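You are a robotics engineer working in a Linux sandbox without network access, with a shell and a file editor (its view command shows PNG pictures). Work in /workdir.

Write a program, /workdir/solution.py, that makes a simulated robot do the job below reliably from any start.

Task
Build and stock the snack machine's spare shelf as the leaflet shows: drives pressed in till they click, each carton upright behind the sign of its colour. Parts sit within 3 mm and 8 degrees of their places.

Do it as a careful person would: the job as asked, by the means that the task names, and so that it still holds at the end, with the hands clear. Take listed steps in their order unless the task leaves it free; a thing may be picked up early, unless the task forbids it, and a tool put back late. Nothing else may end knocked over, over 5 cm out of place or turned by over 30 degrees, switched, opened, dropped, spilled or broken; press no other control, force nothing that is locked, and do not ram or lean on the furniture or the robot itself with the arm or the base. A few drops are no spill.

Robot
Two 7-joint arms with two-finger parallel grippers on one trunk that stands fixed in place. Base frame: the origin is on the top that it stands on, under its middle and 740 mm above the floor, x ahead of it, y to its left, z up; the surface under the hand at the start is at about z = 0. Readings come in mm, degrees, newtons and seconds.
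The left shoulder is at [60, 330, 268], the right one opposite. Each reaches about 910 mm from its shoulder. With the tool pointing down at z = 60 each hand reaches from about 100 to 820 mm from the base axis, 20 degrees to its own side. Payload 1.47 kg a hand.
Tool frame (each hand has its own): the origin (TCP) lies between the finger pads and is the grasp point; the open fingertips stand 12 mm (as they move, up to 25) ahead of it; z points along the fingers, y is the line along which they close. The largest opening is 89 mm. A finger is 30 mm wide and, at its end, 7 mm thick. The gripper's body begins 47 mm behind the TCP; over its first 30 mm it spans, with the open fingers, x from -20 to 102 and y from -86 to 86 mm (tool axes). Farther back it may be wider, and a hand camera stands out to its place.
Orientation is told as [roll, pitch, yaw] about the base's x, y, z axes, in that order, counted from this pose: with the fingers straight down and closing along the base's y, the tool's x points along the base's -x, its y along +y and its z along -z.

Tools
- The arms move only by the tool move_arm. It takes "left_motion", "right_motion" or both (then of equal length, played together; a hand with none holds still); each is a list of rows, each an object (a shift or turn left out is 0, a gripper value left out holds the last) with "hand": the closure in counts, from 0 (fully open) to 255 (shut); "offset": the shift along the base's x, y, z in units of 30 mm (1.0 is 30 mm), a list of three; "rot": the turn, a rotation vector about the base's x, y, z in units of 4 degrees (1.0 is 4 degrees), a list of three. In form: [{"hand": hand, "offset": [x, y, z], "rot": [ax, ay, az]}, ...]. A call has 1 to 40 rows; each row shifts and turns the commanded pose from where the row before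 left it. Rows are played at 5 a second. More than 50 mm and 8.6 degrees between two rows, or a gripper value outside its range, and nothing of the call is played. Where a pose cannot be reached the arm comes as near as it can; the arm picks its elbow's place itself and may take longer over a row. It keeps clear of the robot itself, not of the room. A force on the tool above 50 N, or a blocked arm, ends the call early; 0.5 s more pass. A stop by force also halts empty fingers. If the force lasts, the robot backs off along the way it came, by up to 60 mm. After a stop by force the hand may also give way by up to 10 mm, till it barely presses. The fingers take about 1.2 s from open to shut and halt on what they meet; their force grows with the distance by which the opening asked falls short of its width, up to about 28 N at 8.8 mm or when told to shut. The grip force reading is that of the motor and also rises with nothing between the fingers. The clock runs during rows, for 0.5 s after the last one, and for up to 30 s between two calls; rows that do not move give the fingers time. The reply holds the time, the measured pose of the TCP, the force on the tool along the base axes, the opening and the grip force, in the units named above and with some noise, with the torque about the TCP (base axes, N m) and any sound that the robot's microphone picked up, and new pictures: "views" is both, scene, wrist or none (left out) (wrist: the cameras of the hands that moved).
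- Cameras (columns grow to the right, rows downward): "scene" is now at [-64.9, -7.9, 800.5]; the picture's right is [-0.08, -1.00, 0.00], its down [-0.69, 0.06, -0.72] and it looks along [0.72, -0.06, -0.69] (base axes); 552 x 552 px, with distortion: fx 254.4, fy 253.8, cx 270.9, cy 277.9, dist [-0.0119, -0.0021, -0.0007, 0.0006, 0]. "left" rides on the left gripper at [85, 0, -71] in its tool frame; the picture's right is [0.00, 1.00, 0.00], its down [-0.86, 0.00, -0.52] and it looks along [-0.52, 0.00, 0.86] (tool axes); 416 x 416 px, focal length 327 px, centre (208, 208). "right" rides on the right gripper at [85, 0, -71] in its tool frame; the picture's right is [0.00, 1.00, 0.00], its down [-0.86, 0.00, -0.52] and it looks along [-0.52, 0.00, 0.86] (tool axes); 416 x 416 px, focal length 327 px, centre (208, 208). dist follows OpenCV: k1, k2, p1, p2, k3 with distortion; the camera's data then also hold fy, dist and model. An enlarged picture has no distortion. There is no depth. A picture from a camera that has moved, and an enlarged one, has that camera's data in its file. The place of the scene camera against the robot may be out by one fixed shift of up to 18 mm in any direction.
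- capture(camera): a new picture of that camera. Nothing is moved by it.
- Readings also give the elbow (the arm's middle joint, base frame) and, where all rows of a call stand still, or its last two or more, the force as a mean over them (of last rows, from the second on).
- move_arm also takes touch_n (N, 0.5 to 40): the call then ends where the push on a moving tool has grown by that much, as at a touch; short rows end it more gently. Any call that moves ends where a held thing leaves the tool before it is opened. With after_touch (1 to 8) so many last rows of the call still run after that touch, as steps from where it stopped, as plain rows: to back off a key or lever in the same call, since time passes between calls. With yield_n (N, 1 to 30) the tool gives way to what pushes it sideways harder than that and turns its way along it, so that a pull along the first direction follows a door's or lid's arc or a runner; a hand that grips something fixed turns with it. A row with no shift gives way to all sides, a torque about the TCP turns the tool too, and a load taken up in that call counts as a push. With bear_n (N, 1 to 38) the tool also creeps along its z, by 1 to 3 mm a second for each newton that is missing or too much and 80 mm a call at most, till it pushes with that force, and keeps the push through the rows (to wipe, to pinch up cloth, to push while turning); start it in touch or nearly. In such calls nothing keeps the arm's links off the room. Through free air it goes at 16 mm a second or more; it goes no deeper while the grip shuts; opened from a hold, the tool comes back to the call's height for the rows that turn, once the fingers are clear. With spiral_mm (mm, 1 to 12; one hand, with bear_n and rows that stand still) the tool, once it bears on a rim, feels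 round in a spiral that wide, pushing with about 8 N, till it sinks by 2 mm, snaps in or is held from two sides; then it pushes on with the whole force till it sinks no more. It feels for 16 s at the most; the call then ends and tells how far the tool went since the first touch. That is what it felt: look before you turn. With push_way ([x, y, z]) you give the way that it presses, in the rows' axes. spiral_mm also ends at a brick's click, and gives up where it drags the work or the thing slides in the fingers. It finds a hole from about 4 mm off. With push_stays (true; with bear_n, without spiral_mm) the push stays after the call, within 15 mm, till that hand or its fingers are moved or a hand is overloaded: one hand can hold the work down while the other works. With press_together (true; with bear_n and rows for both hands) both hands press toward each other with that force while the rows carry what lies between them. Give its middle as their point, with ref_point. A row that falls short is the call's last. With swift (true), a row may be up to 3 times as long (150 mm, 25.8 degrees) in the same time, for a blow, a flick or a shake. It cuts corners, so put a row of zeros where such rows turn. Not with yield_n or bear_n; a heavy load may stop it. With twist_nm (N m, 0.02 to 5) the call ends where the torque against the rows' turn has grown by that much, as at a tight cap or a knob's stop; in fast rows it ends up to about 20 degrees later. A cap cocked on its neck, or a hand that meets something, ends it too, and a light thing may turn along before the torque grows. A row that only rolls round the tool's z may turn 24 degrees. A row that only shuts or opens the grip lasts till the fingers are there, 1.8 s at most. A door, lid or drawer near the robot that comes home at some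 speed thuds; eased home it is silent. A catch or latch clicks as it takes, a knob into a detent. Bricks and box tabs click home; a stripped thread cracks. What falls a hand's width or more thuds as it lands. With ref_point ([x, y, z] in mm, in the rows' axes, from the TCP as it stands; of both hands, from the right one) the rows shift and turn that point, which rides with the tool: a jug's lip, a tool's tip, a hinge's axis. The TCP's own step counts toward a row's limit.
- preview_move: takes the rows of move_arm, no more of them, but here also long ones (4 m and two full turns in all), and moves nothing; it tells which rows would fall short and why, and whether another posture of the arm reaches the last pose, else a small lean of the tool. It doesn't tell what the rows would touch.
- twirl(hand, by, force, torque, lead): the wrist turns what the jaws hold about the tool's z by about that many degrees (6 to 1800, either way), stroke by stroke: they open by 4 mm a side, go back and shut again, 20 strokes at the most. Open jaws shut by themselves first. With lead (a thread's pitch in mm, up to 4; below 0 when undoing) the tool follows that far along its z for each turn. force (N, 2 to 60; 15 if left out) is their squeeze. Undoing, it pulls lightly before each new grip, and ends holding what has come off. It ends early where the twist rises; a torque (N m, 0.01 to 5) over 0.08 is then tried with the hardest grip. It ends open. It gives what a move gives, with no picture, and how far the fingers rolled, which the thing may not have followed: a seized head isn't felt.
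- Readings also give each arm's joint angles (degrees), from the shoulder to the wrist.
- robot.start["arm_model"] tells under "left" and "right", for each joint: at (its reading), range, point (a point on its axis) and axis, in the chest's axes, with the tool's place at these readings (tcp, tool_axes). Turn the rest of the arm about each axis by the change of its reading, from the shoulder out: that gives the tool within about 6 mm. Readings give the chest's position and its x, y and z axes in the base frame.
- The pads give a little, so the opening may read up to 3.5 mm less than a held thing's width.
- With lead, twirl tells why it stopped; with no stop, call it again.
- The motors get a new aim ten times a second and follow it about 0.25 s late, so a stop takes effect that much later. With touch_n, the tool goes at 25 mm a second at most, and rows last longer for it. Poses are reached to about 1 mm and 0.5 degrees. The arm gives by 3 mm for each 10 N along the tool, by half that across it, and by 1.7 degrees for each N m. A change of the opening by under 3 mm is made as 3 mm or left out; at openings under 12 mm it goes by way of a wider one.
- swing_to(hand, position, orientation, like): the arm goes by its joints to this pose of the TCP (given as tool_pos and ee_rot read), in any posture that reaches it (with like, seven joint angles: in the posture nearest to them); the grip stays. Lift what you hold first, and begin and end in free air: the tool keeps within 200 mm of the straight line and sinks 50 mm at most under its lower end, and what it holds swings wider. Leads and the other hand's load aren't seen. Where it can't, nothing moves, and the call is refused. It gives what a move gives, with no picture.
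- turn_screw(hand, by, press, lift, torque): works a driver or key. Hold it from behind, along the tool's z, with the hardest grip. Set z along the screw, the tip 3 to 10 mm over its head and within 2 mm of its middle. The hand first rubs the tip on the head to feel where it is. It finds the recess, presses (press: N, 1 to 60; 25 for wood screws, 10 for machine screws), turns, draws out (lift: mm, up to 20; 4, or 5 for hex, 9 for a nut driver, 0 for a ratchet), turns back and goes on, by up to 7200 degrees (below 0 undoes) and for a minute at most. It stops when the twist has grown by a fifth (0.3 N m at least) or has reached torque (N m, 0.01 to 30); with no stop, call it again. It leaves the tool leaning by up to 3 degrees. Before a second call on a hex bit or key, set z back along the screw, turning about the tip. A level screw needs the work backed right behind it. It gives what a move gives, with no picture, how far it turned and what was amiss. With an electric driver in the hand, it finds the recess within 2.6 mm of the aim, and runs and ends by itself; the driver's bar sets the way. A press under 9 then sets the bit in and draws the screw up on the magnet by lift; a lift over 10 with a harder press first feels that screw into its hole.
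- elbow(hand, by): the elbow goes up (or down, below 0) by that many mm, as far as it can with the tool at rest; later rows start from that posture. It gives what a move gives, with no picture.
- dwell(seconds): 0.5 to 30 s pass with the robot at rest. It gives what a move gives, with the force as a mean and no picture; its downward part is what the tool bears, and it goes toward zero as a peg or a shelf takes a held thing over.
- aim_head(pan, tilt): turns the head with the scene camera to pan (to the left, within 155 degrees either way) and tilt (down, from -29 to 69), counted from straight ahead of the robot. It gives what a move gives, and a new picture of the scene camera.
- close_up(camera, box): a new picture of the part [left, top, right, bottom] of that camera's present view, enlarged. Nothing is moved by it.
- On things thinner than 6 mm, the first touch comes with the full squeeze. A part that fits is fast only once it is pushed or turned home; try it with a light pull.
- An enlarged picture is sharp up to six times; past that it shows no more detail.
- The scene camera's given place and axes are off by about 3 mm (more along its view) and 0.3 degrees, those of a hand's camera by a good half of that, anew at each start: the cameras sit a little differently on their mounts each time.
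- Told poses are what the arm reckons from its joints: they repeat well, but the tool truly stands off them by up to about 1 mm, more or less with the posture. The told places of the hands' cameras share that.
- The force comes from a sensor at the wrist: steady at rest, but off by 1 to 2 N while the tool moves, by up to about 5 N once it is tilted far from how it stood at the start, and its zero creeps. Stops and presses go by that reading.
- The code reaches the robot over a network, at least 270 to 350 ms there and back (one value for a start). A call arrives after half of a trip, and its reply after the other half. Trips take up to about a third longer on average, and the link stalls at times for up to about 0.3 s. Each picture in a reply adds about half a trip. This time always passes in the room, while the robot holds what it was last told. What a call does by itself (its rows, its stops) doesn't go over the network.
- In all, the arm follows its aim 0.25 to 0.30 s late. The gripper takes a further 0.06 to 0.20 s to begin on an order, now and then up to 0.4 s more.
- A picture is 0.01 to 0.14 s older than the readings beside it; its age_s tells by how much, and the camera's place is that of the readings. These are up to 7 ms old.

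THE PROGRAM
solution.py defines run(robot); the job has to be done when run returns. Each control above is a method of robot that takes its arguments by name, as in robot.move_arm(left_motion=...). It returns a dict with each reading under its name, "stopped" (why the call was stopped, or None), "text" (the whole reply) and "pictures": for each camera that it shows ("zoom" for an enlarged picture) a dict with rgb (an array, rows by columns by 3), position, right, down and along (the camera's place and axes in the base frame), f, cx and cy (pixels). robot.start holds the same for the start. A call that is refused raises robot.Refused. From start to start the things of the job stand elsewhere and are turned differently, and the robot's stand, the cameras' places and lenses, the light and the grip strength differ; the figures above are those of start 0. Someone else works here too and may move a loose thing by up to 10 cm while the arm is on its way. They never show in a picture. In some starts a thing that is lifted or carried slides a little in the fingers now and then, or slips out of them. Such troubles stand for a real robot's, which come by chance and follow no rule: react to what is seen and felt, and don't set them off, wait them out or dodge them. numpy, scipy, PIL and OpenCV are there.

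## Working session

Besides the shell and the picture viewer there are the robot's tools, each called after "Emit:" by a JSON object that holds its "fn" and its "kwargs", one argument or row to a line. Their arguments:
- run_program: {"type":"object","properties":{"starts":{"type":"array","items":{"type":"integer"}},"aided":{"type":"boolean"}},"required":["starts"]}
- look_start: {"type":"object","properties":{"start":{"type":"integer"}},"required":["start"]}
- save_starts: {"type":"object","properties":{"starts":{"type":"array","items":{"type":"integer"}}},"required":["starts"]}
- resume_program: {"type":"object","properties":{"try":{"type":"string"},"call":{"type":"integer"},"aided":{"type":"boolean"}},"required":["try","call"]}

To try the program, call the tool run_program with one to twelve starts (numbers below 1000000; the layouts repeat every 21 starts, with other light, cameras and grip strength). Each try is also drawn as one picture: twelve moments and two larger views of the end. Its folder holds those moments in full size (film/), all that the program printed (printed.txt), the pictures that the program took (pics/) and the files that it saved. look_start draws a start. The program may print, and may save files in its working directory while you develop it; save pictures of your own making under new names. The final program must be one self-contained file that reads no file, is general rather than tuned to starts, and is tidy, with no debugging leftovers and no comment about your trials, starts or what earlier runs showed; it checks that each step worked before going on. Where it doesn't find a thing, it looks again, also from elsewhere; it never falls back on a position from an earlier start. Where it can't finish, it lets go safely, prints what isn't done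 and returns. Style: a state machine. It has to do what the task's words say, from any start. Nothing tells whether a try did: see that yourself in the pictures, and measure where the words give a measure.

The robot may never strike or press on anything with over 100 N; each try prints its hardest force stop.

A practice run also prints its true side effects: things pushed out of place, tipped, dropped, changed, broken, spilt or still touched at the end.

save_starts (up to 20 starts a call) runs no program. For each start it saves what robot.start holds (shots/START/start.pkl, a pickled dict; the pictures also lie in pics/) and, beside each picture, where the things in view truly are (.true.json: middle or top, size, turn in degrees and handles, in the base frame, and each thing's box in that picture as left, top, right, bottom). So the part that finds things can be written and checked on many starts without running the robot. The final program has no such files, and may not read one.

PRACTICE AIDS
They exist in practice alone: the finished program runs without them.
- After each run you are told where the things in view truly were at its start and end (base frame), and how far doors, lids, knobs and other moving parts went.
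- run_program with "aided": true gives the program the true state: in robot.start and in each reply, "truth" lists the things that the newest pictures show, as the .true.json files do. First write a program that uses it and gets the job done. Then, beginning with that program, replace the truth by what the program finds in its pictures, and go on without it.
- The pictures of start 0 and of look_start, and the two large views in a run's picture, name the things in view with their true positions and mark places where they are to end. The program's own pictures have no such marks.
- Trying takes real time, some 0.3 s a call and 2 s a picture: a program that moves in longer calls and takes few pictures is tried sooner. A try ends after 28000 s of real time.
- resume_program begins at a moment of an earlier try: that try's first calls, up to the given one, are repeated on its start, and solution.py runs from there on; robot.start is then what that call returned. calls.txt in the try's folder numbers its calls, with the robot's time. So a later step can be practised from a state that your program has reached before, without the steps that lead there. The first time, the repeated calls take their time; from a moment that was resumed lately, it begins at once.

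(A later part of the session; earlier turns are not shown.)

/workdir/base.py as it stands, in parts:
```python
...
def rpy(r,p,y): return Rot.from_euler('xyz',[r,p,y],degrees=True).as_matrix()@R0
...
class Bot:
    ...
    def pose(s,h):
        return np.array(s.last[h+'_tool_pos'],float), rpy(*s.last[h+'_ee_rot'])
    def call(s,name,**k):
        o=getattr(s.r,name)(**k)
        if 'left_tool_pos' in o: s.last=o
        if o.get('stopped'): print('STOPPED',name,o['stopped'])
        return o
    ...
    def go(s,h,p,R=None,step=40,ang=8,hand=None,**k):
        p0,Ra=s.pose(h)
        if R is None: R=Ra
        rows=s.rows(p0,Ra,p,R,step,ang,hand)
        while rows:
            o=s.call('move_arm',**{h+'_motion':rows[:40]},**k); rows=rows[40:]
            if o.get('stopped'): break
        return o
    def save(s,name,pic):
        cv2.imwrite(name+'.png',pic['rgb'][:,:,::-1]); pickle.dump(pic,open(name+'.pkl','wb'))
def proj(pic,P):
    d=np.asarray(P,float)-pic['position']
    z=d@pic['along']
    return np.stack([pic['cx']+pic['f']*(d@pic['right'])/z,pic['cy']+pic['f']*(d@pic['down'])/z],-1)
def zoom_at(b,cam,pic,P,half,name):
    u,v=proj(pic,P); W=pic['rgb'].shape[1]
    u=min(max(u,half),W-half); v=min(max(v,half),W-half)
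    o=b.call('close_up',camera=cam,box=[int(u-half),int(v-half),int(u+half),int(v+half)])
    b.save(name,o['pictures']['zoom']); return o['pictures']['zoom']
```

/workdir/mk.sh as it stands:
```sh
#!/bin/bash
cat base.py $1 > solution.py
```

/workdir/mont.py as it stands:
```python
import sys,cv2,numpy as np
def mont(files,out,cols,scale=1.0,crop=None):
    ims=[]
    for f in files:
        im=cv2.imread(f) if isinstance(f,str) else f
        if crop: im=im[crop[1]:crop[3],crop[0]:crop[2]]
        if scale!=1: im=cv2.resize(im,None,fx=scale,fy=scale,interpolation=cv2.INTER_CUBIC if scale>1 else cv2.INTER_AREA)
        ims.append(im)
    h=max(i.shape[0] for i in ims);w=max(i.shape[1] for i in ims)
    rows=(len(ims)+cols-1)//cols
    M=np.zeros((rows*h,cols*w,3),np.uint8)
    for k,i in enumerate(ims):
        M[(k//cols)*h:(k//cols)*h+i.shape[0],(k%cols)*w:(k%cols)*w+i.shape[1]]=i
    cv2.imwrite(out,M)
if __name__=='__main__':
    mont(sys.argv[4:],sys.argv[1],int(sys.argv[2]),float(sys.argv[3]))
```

View /workdir/v/a.png

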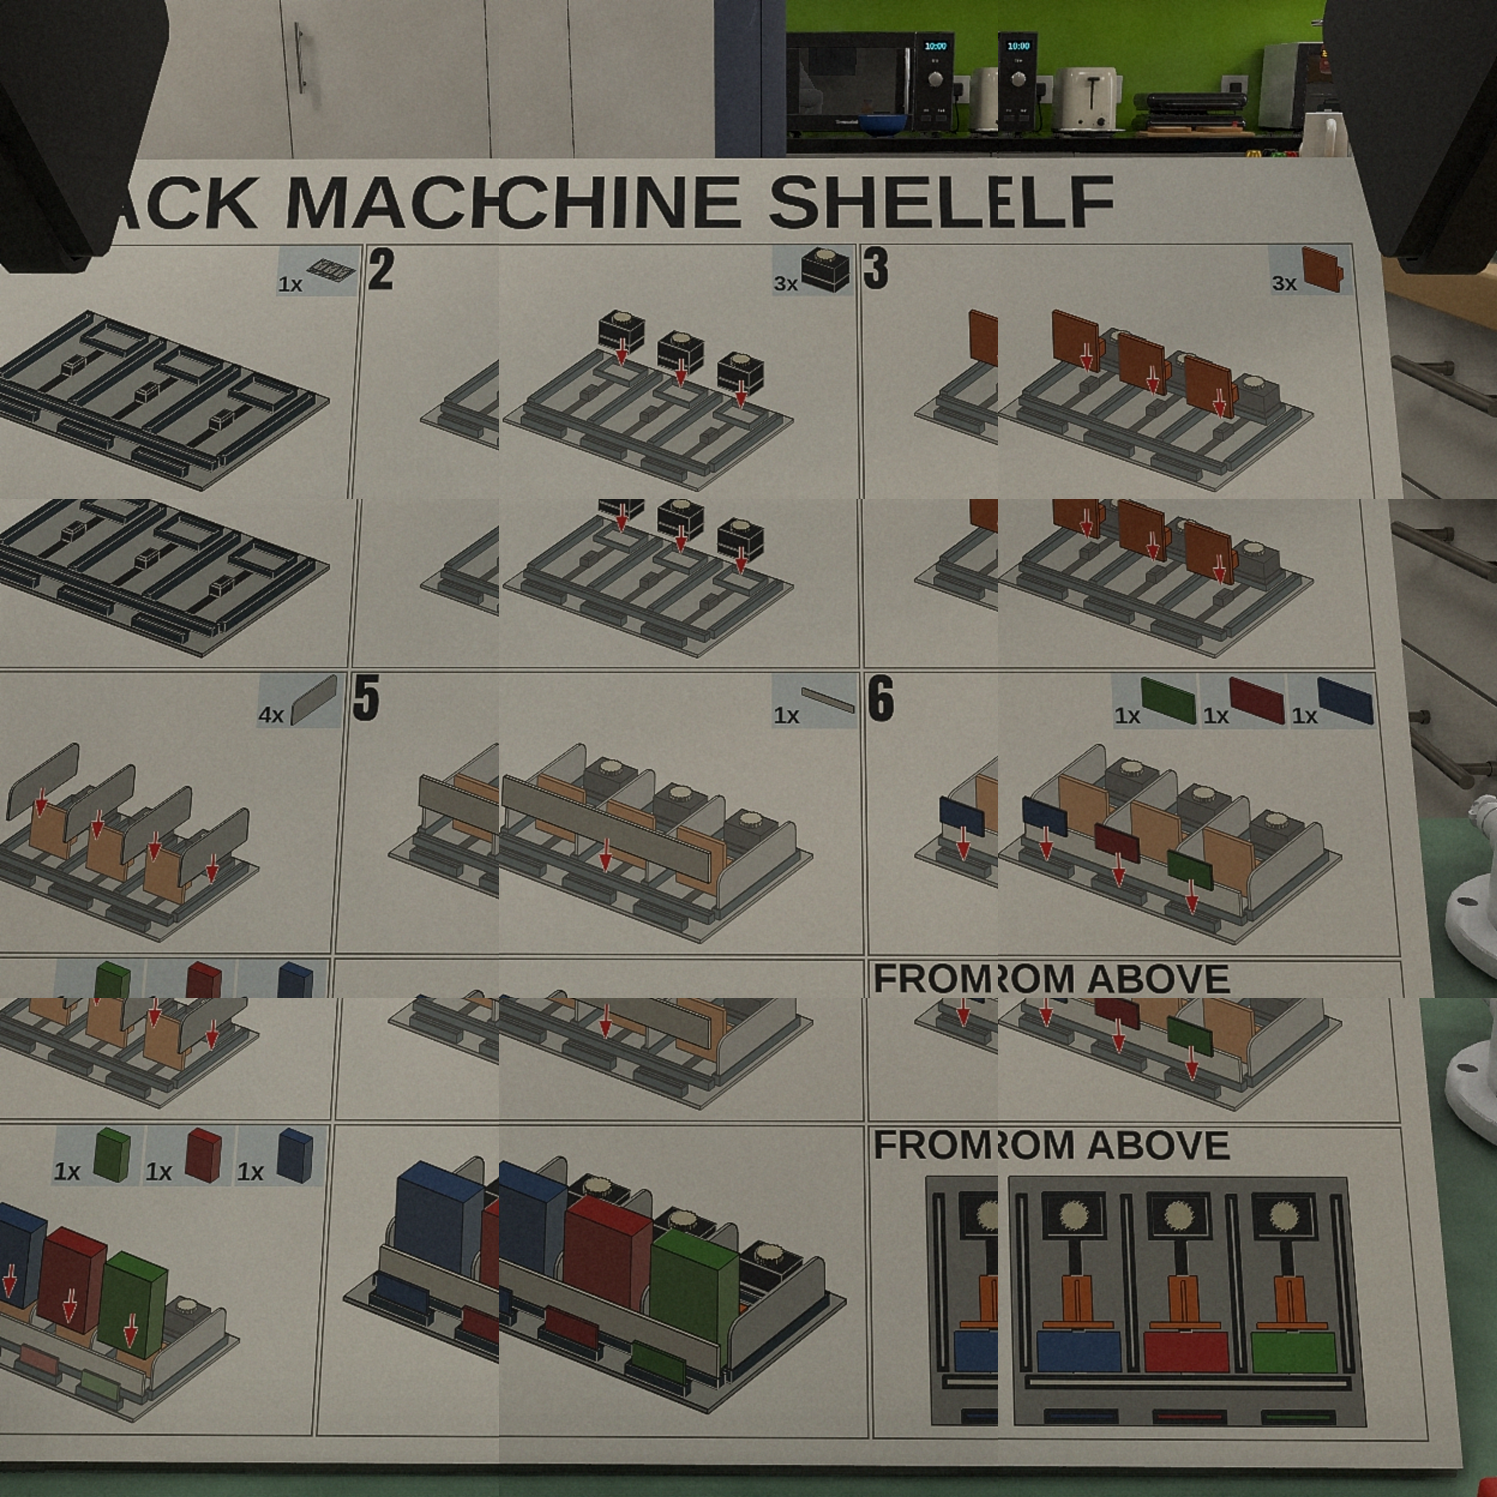

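View /workdir/v/b.png

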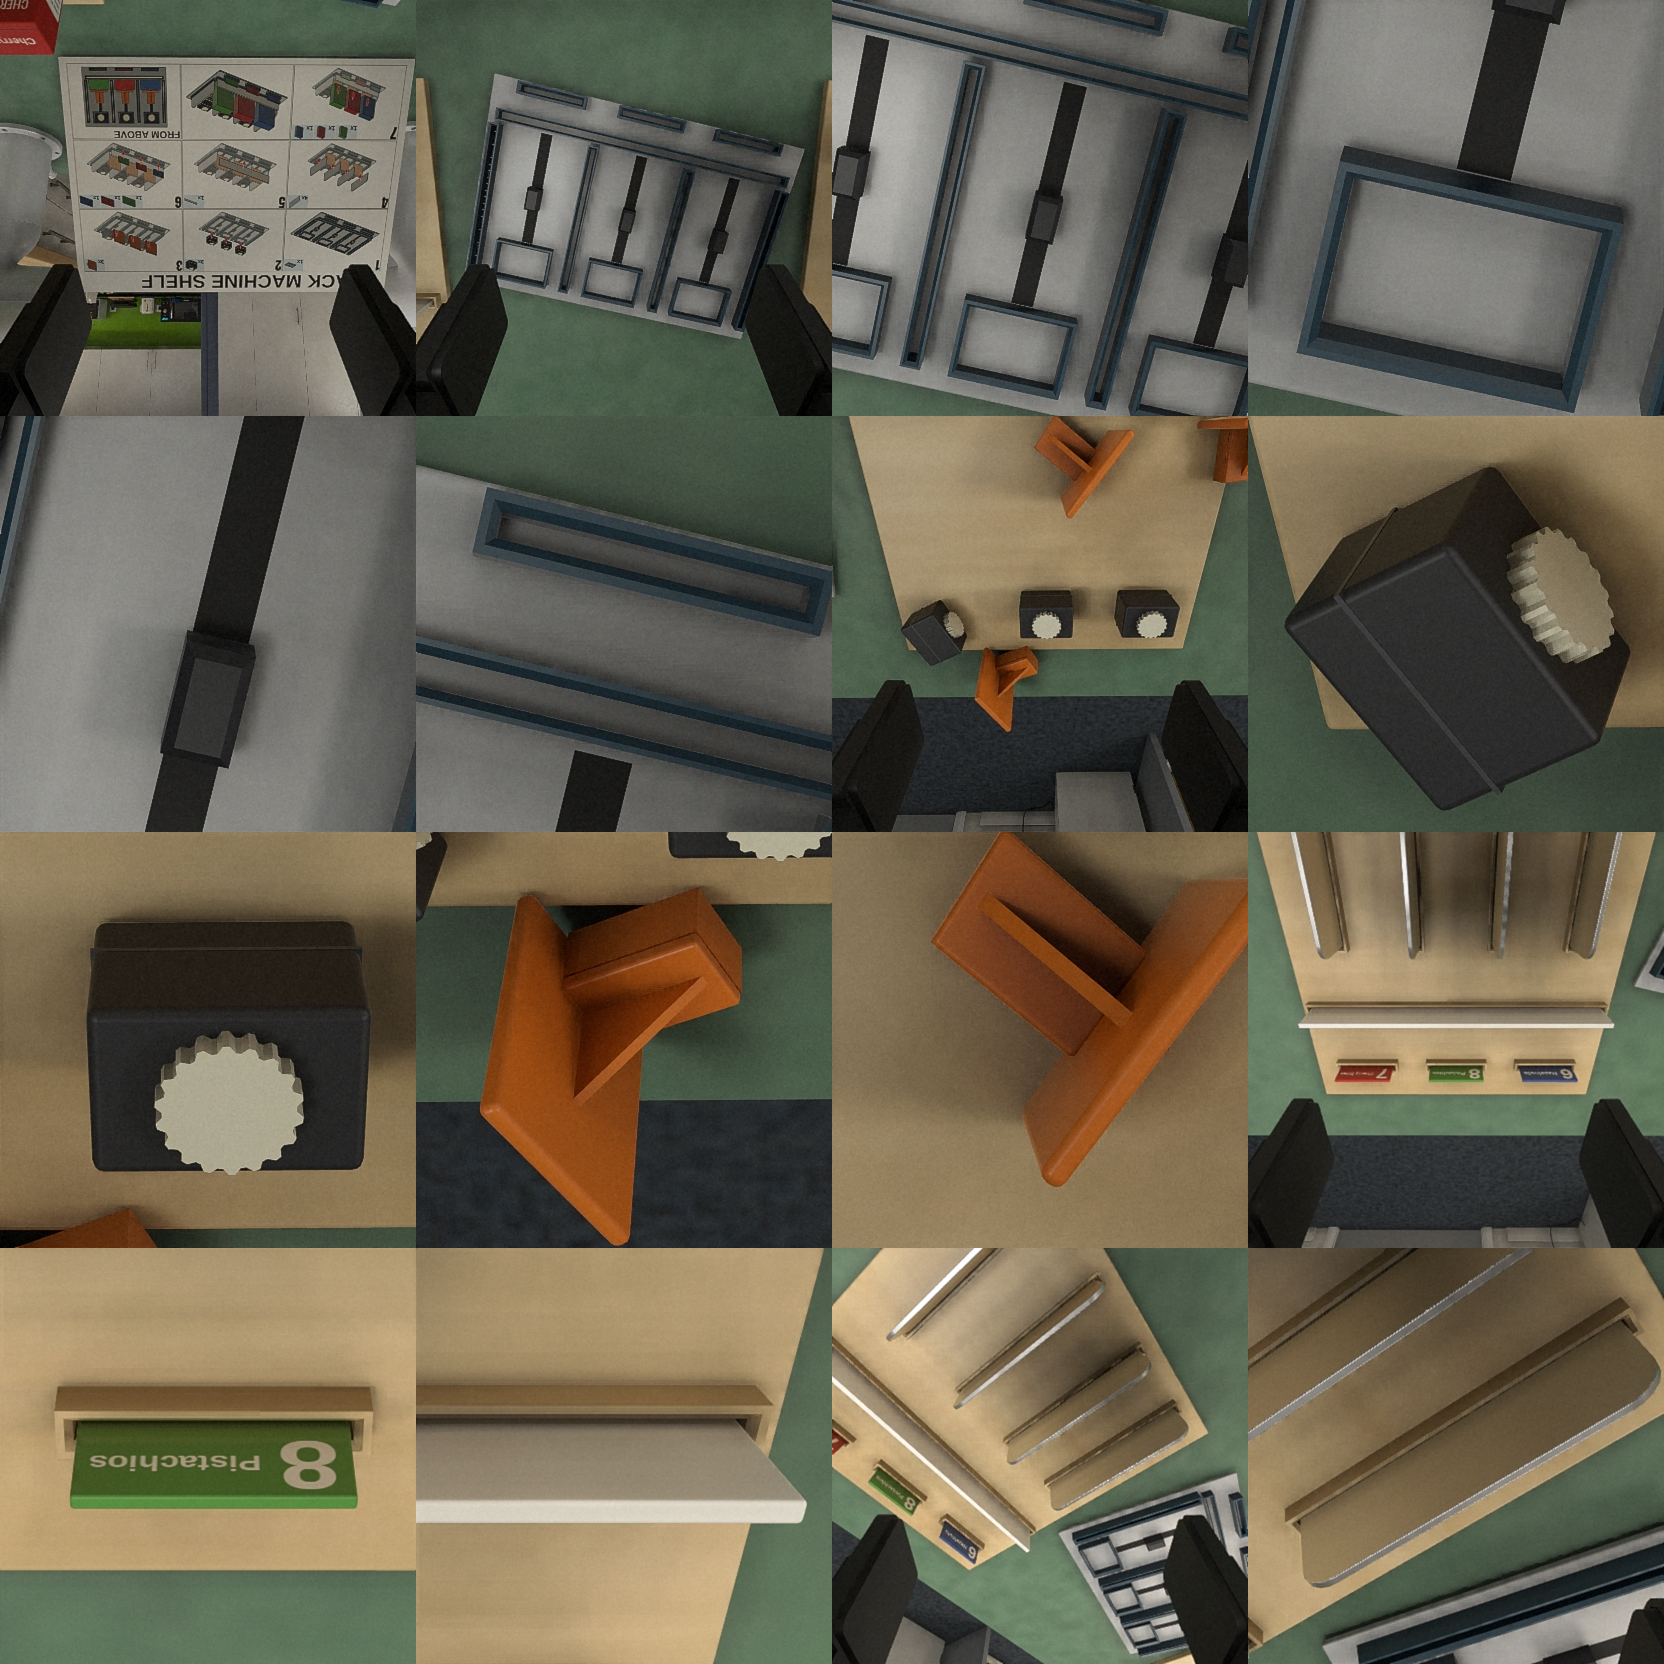

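```bash
cd /workdir; cat >> base.py <<'E'
CAMP=np.array([85.,0,-71]); CAMA=np.array([-0.5168,0,0.8561])
def view_pose(P,dist,yaw,pitch):
    R=rpy(0,pitch,yaw)
    return np.array(P,float)-R@(CAMP+CAMA*dist),R
E
cat > e1.py <<'E'
def run(robot):
    b=Bot(robot)
    def look(h,P,dist,yaw,pitch,name,zooms=(),swing=False):
        p,R=view_pose(P,dist,yaw,pitch)
        if swing: o=b.call('swing_to',hand=h,position=list(map(float,p)),orientation=[0,pitch,yaw])
        else: o=b.go(h,p,R)
        print(name,np.round(p),o[h+'_tool_pos'],o[h+'_ee_rot'],o[h+'_joint angles'],o[h+'_elbow'])
        pic=b.call('capture',camera=h)['pictures'][h]; pic['tool']=b.pose(h); b.save(name,pic)
        for i,(Q,half) in enumerate(zooms): zoom_at(b,h,pic,Q,half,f'{name}_z{i}')
    b.go('right',[380,-450,330])
    D=[459,-68,10]
    for k,(yaw,pitch) in enumerate([(0,25),(0,0),(60,10),(110,10),(167,0),(-45,0)]):
        if yaw==-45: b.go('left',view_pose(D,330,60,10)[0],rpy(0,10,60))
        look('left',D,330,yaw,pitch,f'd{k}',[([459,-68,10],55),([512,-80,10],45),([385,-50,10],45)])
    P=[467,249,39]
    for k,(yaw,pitch) in enumerate([(-30,25),(53,25),(53,-10),(143,-10),(100,0)]):
        look('left',P,300,yaw,pitch,f'p{k}',[(P,55),([590,235,28],40),([395,235,70],70)])
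    b.go('left',[450,300,330],rpy(0,0,0))
    T=[480,-375,20]
    for k,(yaw,pitch) in enumerate([(0,20),(60,0),(90,0),(150,0)]):
        look('right',T,330,yaw,pitch,f't{k}',[([420,-345,32],75),([600,-375,22],40),([540,-270,25],40)])
E
./mk.sh e1.py
```

```text
(no output)
```

Emit:
{"fn": "run_program", "kwargs": {
  "starts": [0]
}}

```text
start 0: the program ran to its end; ended at 78 s after 78 calls; force stops 0; side effects: none; picture: runs/005_start0/film.png
truly, at the start (base frame, mm): snack shelf deck middle [459.0, -68.0, 10.0], turned -103.0 degrees; lane divider middle [420.0, -465.0, 32.0], turned 90.0 degrees; lane divider middle [420.0, -405.0, 32.0], turned 90.0 degrees; lane divider middle [420.0, -345.0, 32.0], turned 90.0 degrees; lane divider middle [420.0, -285.0, 32.0], turned 90.0 degrees; front guard middle [540.0, -375.0, 25.0], turned 90.0 degrees; blue lane sign middle [600.0, -290.0, 22.0], turned 90.0 degrees; red lane sign middle [600.0, -460.0, 22.0], turned 90.0 degrees; green lane sign middle [600.0, -375.0, 22.0], turned 90.0 degrees; orange snack pusher middle [658.0, 204.0, 36.0], turned 26.0 degrees; blue snack carton middle [395.0, 320.0, 56.0], turned 90.0 degrees; orange snack pusher middle [467.0, 249.0, 39.0], turned 143.0 degrees; red snack carton middle [395.0, 150.0, 56.0], turned 90.0 degrees; orange snack pusher middle [466.0, 368.0, 39.0], turned -83.0 degrees; green snack carton middle [395.0, 235.0, 56.0], turned 90.0 degrees; lane drive middle [609.0, 138.0, 23.0], turned -154.0 degrees
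truly, at the end (base frame, mm): snack shelf deck middle [459.0, -68.0, 10.0], turned -103.0 degrees; lane divider middle [420.0, -465.0, 32.0], turned 90.0 degrees; lane divider middle [420.0, -405.0, 32.0], turned 90.0 degrees; lane divider middle [420.0, -345.0, 32.0], turned 90.0 degrees; lane divider middle [420.0, -285.0, 32.0], turned 90.0 degrees; front guard middle [540.0, -375.0, 25.0], turned 90.0 degrees; blue lane sign middle [600.0, -290.0, 22.0], turned 90.0 degrees; red lane sign middle [600.0, -460.0, 22.0], turned 90.0 degrees; green lane sign middle [600.0, -375.0, 22.0], turned 90.0 degrees; orange snack pusher middle [658.0, 204.0, 36.0], turned 26.0 degrees; blue snack carton middle [395.0, 320.0, 56.0], turned 90.0 degrees; orange snack pusher middle [467.0, 249.0, 39.0], turned 143.0 degrees; red snack carton middle [395.0, 150.0, 56.0], turned 90.0 degrees; orange snack pusher middle [466.0, 368.0, 39.0], turned -83.0 degrees; green snack carton middle [395.0, 235.0, 56.0], turned 90.0 degrees; lane drive middle [609.0, 138.0, 23.0], turned -154.0 degrees
d0 [471. -68. 238.] [470.9, -68.0, 236.7] [0.1, 25.1, 0.0] [48.1, 41.9, -20.0, 56.7, 26.4, 104.7, -147.8] [229.0, 169.0, 452.9]
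d1 [373. -68. 222.] [373.5, -67.6, 222.4] [0.1, 0.0, -0.2] [75.2, 8.0, -24.7, 109.0, 3.7, 63.8, -131.2] [104.1, 251.1, 552.0]
d2 [ 435. -109.  233.] [435.0, -109.4, 232.6] [0.0, 10.0, 60.3] [71.8, 20.9, -30.9, 93.1, 22.0, 67.9, -85.1] [131.1, 199.2, 526.1]
d3 [ 475. -113.  233.] [475.1, -112.9, 233.4] [-0.1, 10.0, 110.2] [78.0, 24.0, -39.5, 92.8, 22.5, 60.8, -37.4] [125.0, 183.9, 519.0]
d4 [542. -87. 222.] [542.5, -87.2, 221.2] [-0.2, 0.0, 167.0] [68.7, 42.9, -46.1, 68.1, 29.6, 80.5, 13.0] [177.1, 133.0, 458.1]
d5 [399.  -8. 222.] [398.6, -7.3, 221.5] [0.1, 0.2, -45.0] [-31.7, 48.1, 98.1, 111.9, -48.2, 81.5, -145.0] [269.0, 398.0, 469.0]
p0 [480. 241. 237.] [479.3, 241.5, 236.9] [-0.2, 24.8, -29.8] [-47.6, 49.7, 91.1, 95.8, -41.7, 110.6, -161.0] [249.0, 459.0, 457.9]
p1 [476. 261. 237.] [476.1, 260.5, 236.9] [0.2, 25.4, 53.0] [-79.3, 41.4, 95.6, 112.9, -17.1, 80.9, -101.9] [147.2, 507.0, 490.9]
p2 [406. 168. 210.] [406.3, 168.5, 209.2] [0.0, -10.3, 53.0] [-92.4, 27.4, 128.7, 136.1, -34.5, 66.7, -71.9] [96.0, 436.9, 543.1]
p3 [548. 188. 210.] [548.1, 187.4, 211.1] [0.0, -10.2, 142.9] [-110.9, -28.9, 116.9, 97.4, 20.8, 78.9, -35.8] [162.0, 195.0, 512.8]
p4 [479. 180. 225.] [478.8, 180.2, 225.6] [-0.3, 0.2, 99.9] [-93.9, 10.9, 116.7, 122.4, -10.9, 62.6, -51.8] [104.9, 365.0, 559.9]
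t0 [ 472. -375.  248.] [471.9, -375.6, 247.9] [-0.3, 20.1, -0.3] [102.7, -34.7, -90.0, 103.6, -28.7, 97.8, -159.4] [148.0, -480.9, 508.9]
t1 [ 437. -449.  232.] [445.3, -431.6, 235.3] [2.2, 4.3, 46.1] [122.9, -113.3, -33.4, 116.5, -86.3, 153.9, -175.6] [239.9, -554.9, 191.9]
t2 [ 480. -461.  232.] [445.3, -431.8, 235.5] [2.2, 4.4, 46.0] [123.5, -113.6, -32.8, 116.4, -86.7, 154.6, -175.5] [242.0, -552.8, 190.9]
t3 [ 554. -418.  232.] [445.3, -431.7, 235.4] [2.2, 4.5, 46.1] [123.5, -113.6, -32.9, 116.4, -86.7, 154.6, -175.5] [242.0, -552.8, 190.9]
```

```bash
cd /workdir; python3 -c "
from mont import *
d='runs/005_start0/'
mont([d+f'p{k}{z}.png' for z in ('_z0','_z1','_z2') for k in range(5)],'v/a.png',5,0.9)
mont([d+f'd{k}{z}.png' for k in (0,1,3,4) for z in ('','_z0','_z1','_z2') ],'v/b.png',4,1)
"
```

```text
(no output)
```

View /workdir/v/a.png

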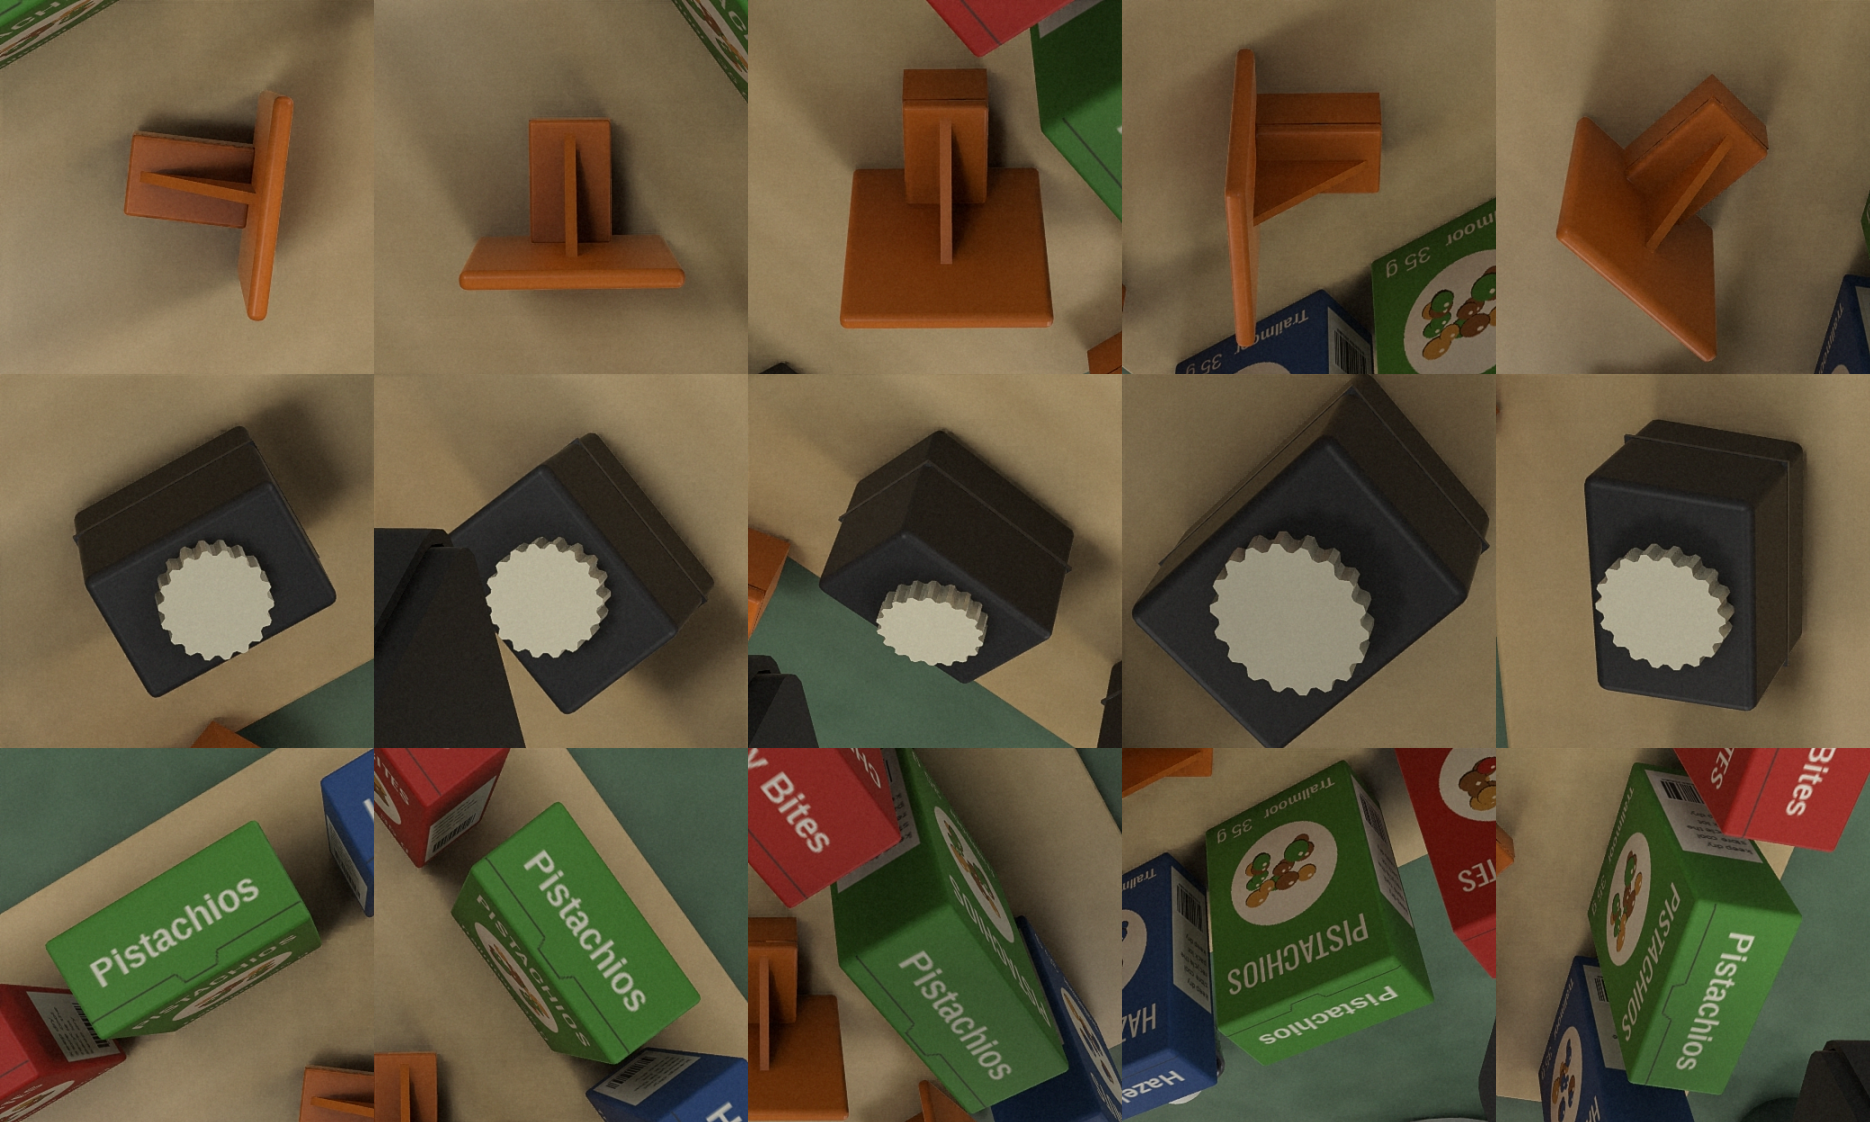

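View /workdir/v/b.png

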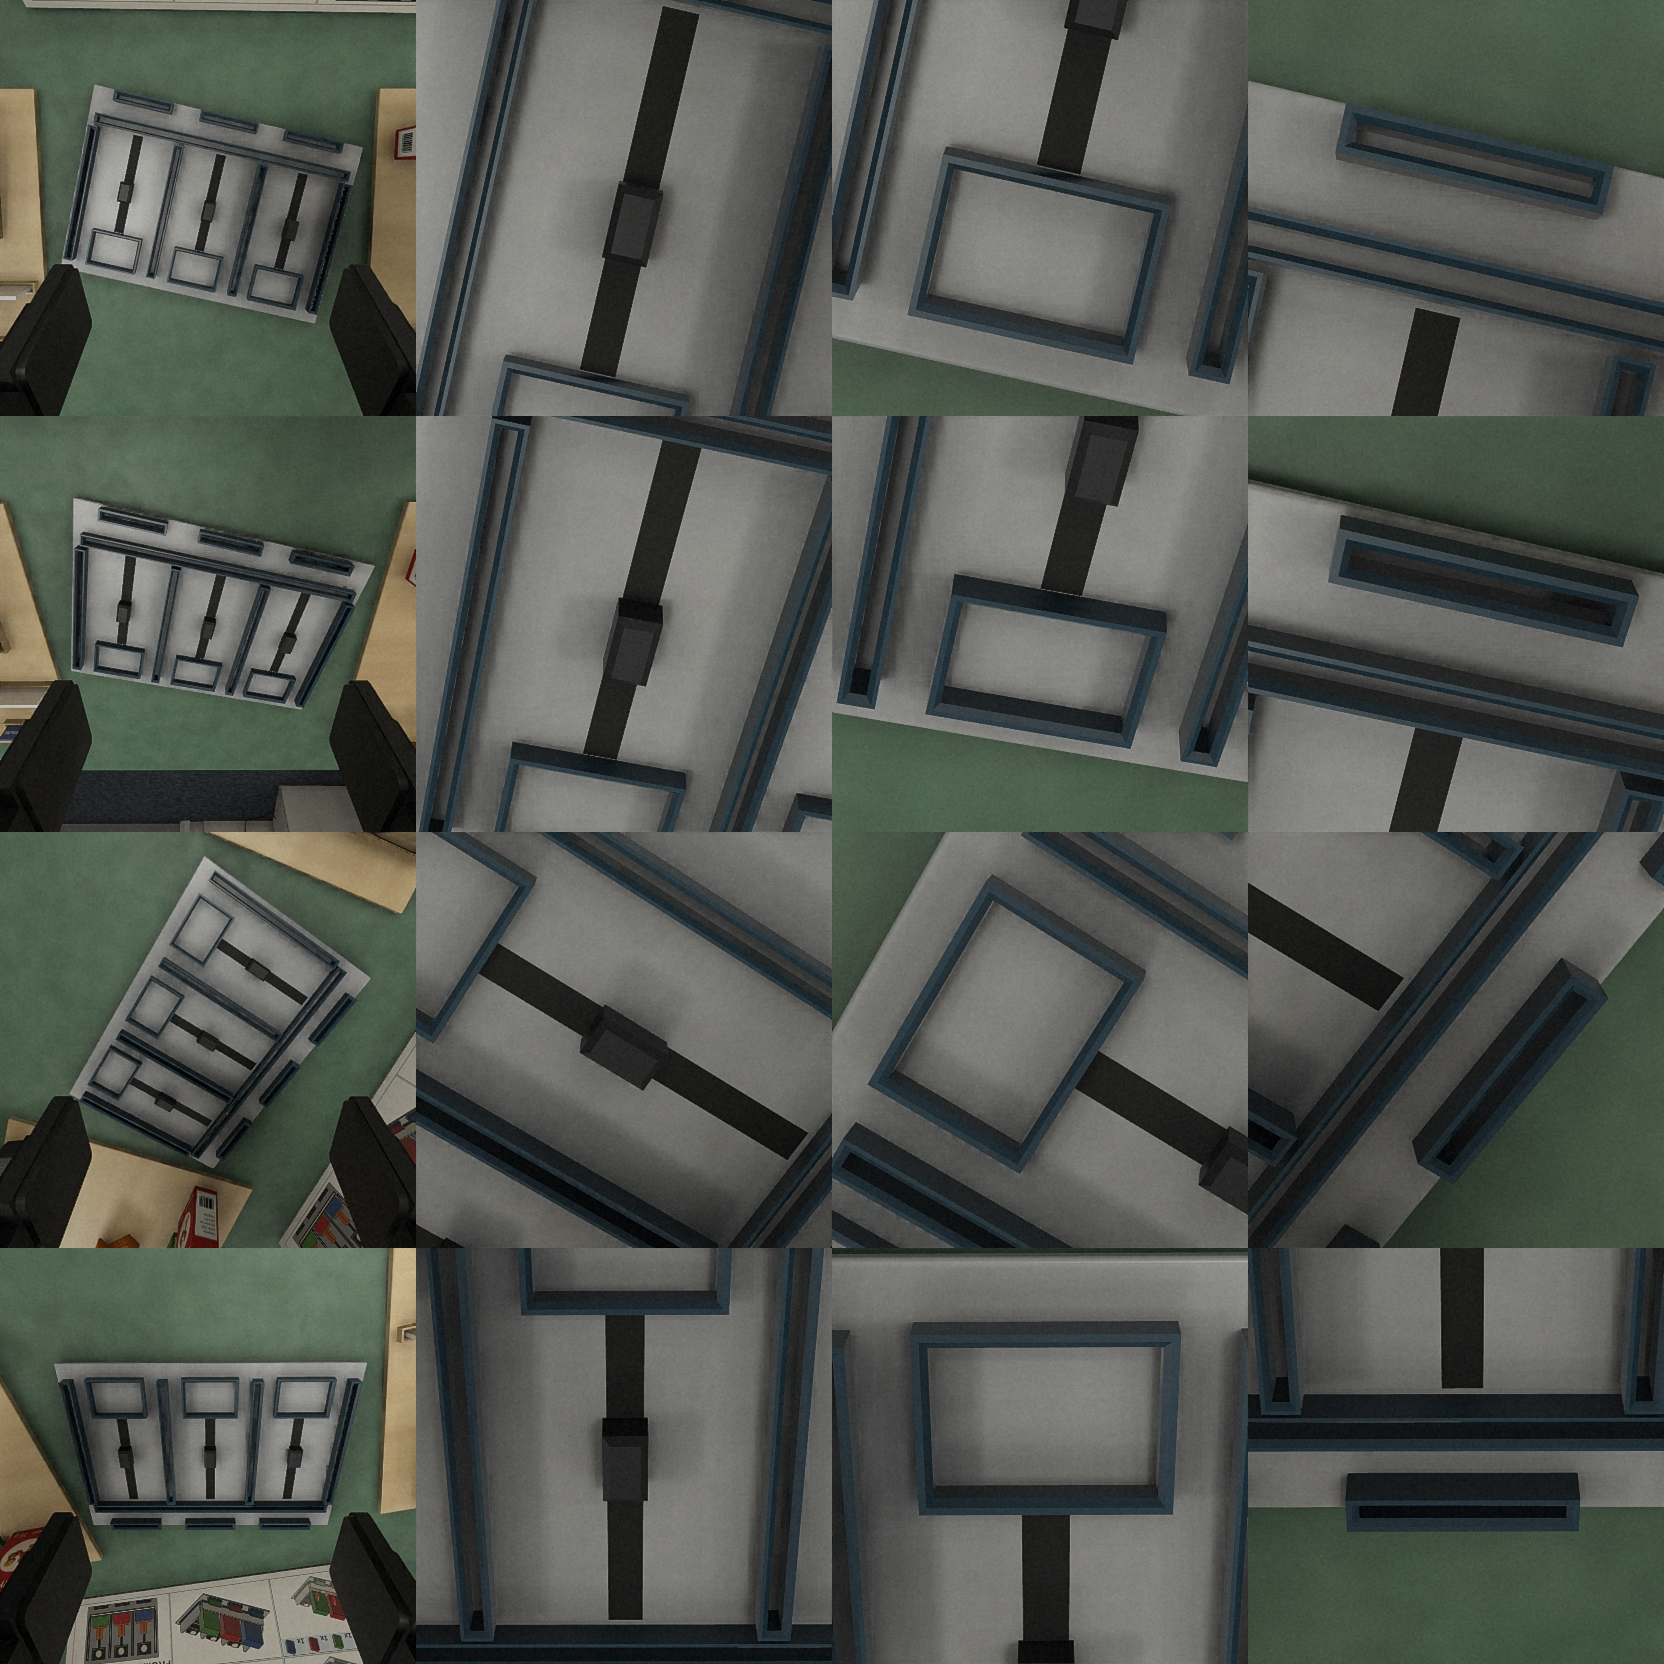

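```bash
cd /workdir; cat > rect.py <<'E'
from base import *
def rect(pic,c,yaw,z,xr,yr,s,step=10):
    xs=np.arange(xr[0],xr[1],1/s); ys=np.arange(yr[1],yr[0],-1/s)
    X,Y=np.meshgrid(xs,ys); a=np.radians(yaw)
    P=np.stack([c[0]+X*np.cos(a)-Y*np.sin(a),c[1]+X*np.sin(a)+Y*np.cos(a),np.full_like(X,z)],-1)
    uv=proj(pic,P).astype(np.float32)-0.5
    im=cv2.remap(pic['rgb'][:,:,::-1],uv[...,0],uv[...,1],cv2.INTER_CUBIC)
    im=(255*(im/255.)**0.7).astype(np.uint8)
    for x in range(int(np.ceil(xr[0]/step)*step),xr[1],step):
        u=int(round((x-xr[0])*s)); im[::4,u]=(0,255,255); cv2.putText(im,str(x),(u+2,12),0,0.4,(0,0,255))
    for y in range(int(np.ceil(yr[0]/step)*step),yr[1],step):
        v=min(int(round((yr[1]-y)*s)),im.shape[0]-1); im[v,::4]=(0,255,255); cv2.putText(im,str(y),(2,v-2),0,0.4,(0,0,255))
    return im
E
python3 -c "
from rect import *
from mont import mont
L=lambda n,r='005':pickle.load(open(f'runs/{r}_start0/{n}.pkl','rb'))
a=rect(L('deckz','004'),(459,-68),-103,5,(-70,70),(-100,100),5)
b=rect(L('deck','004'),(459,-68),-103,5,(0,145),(-100,100),5)
mont([a,b],'v/a.png',2)
"
```

```text
(no output)
```

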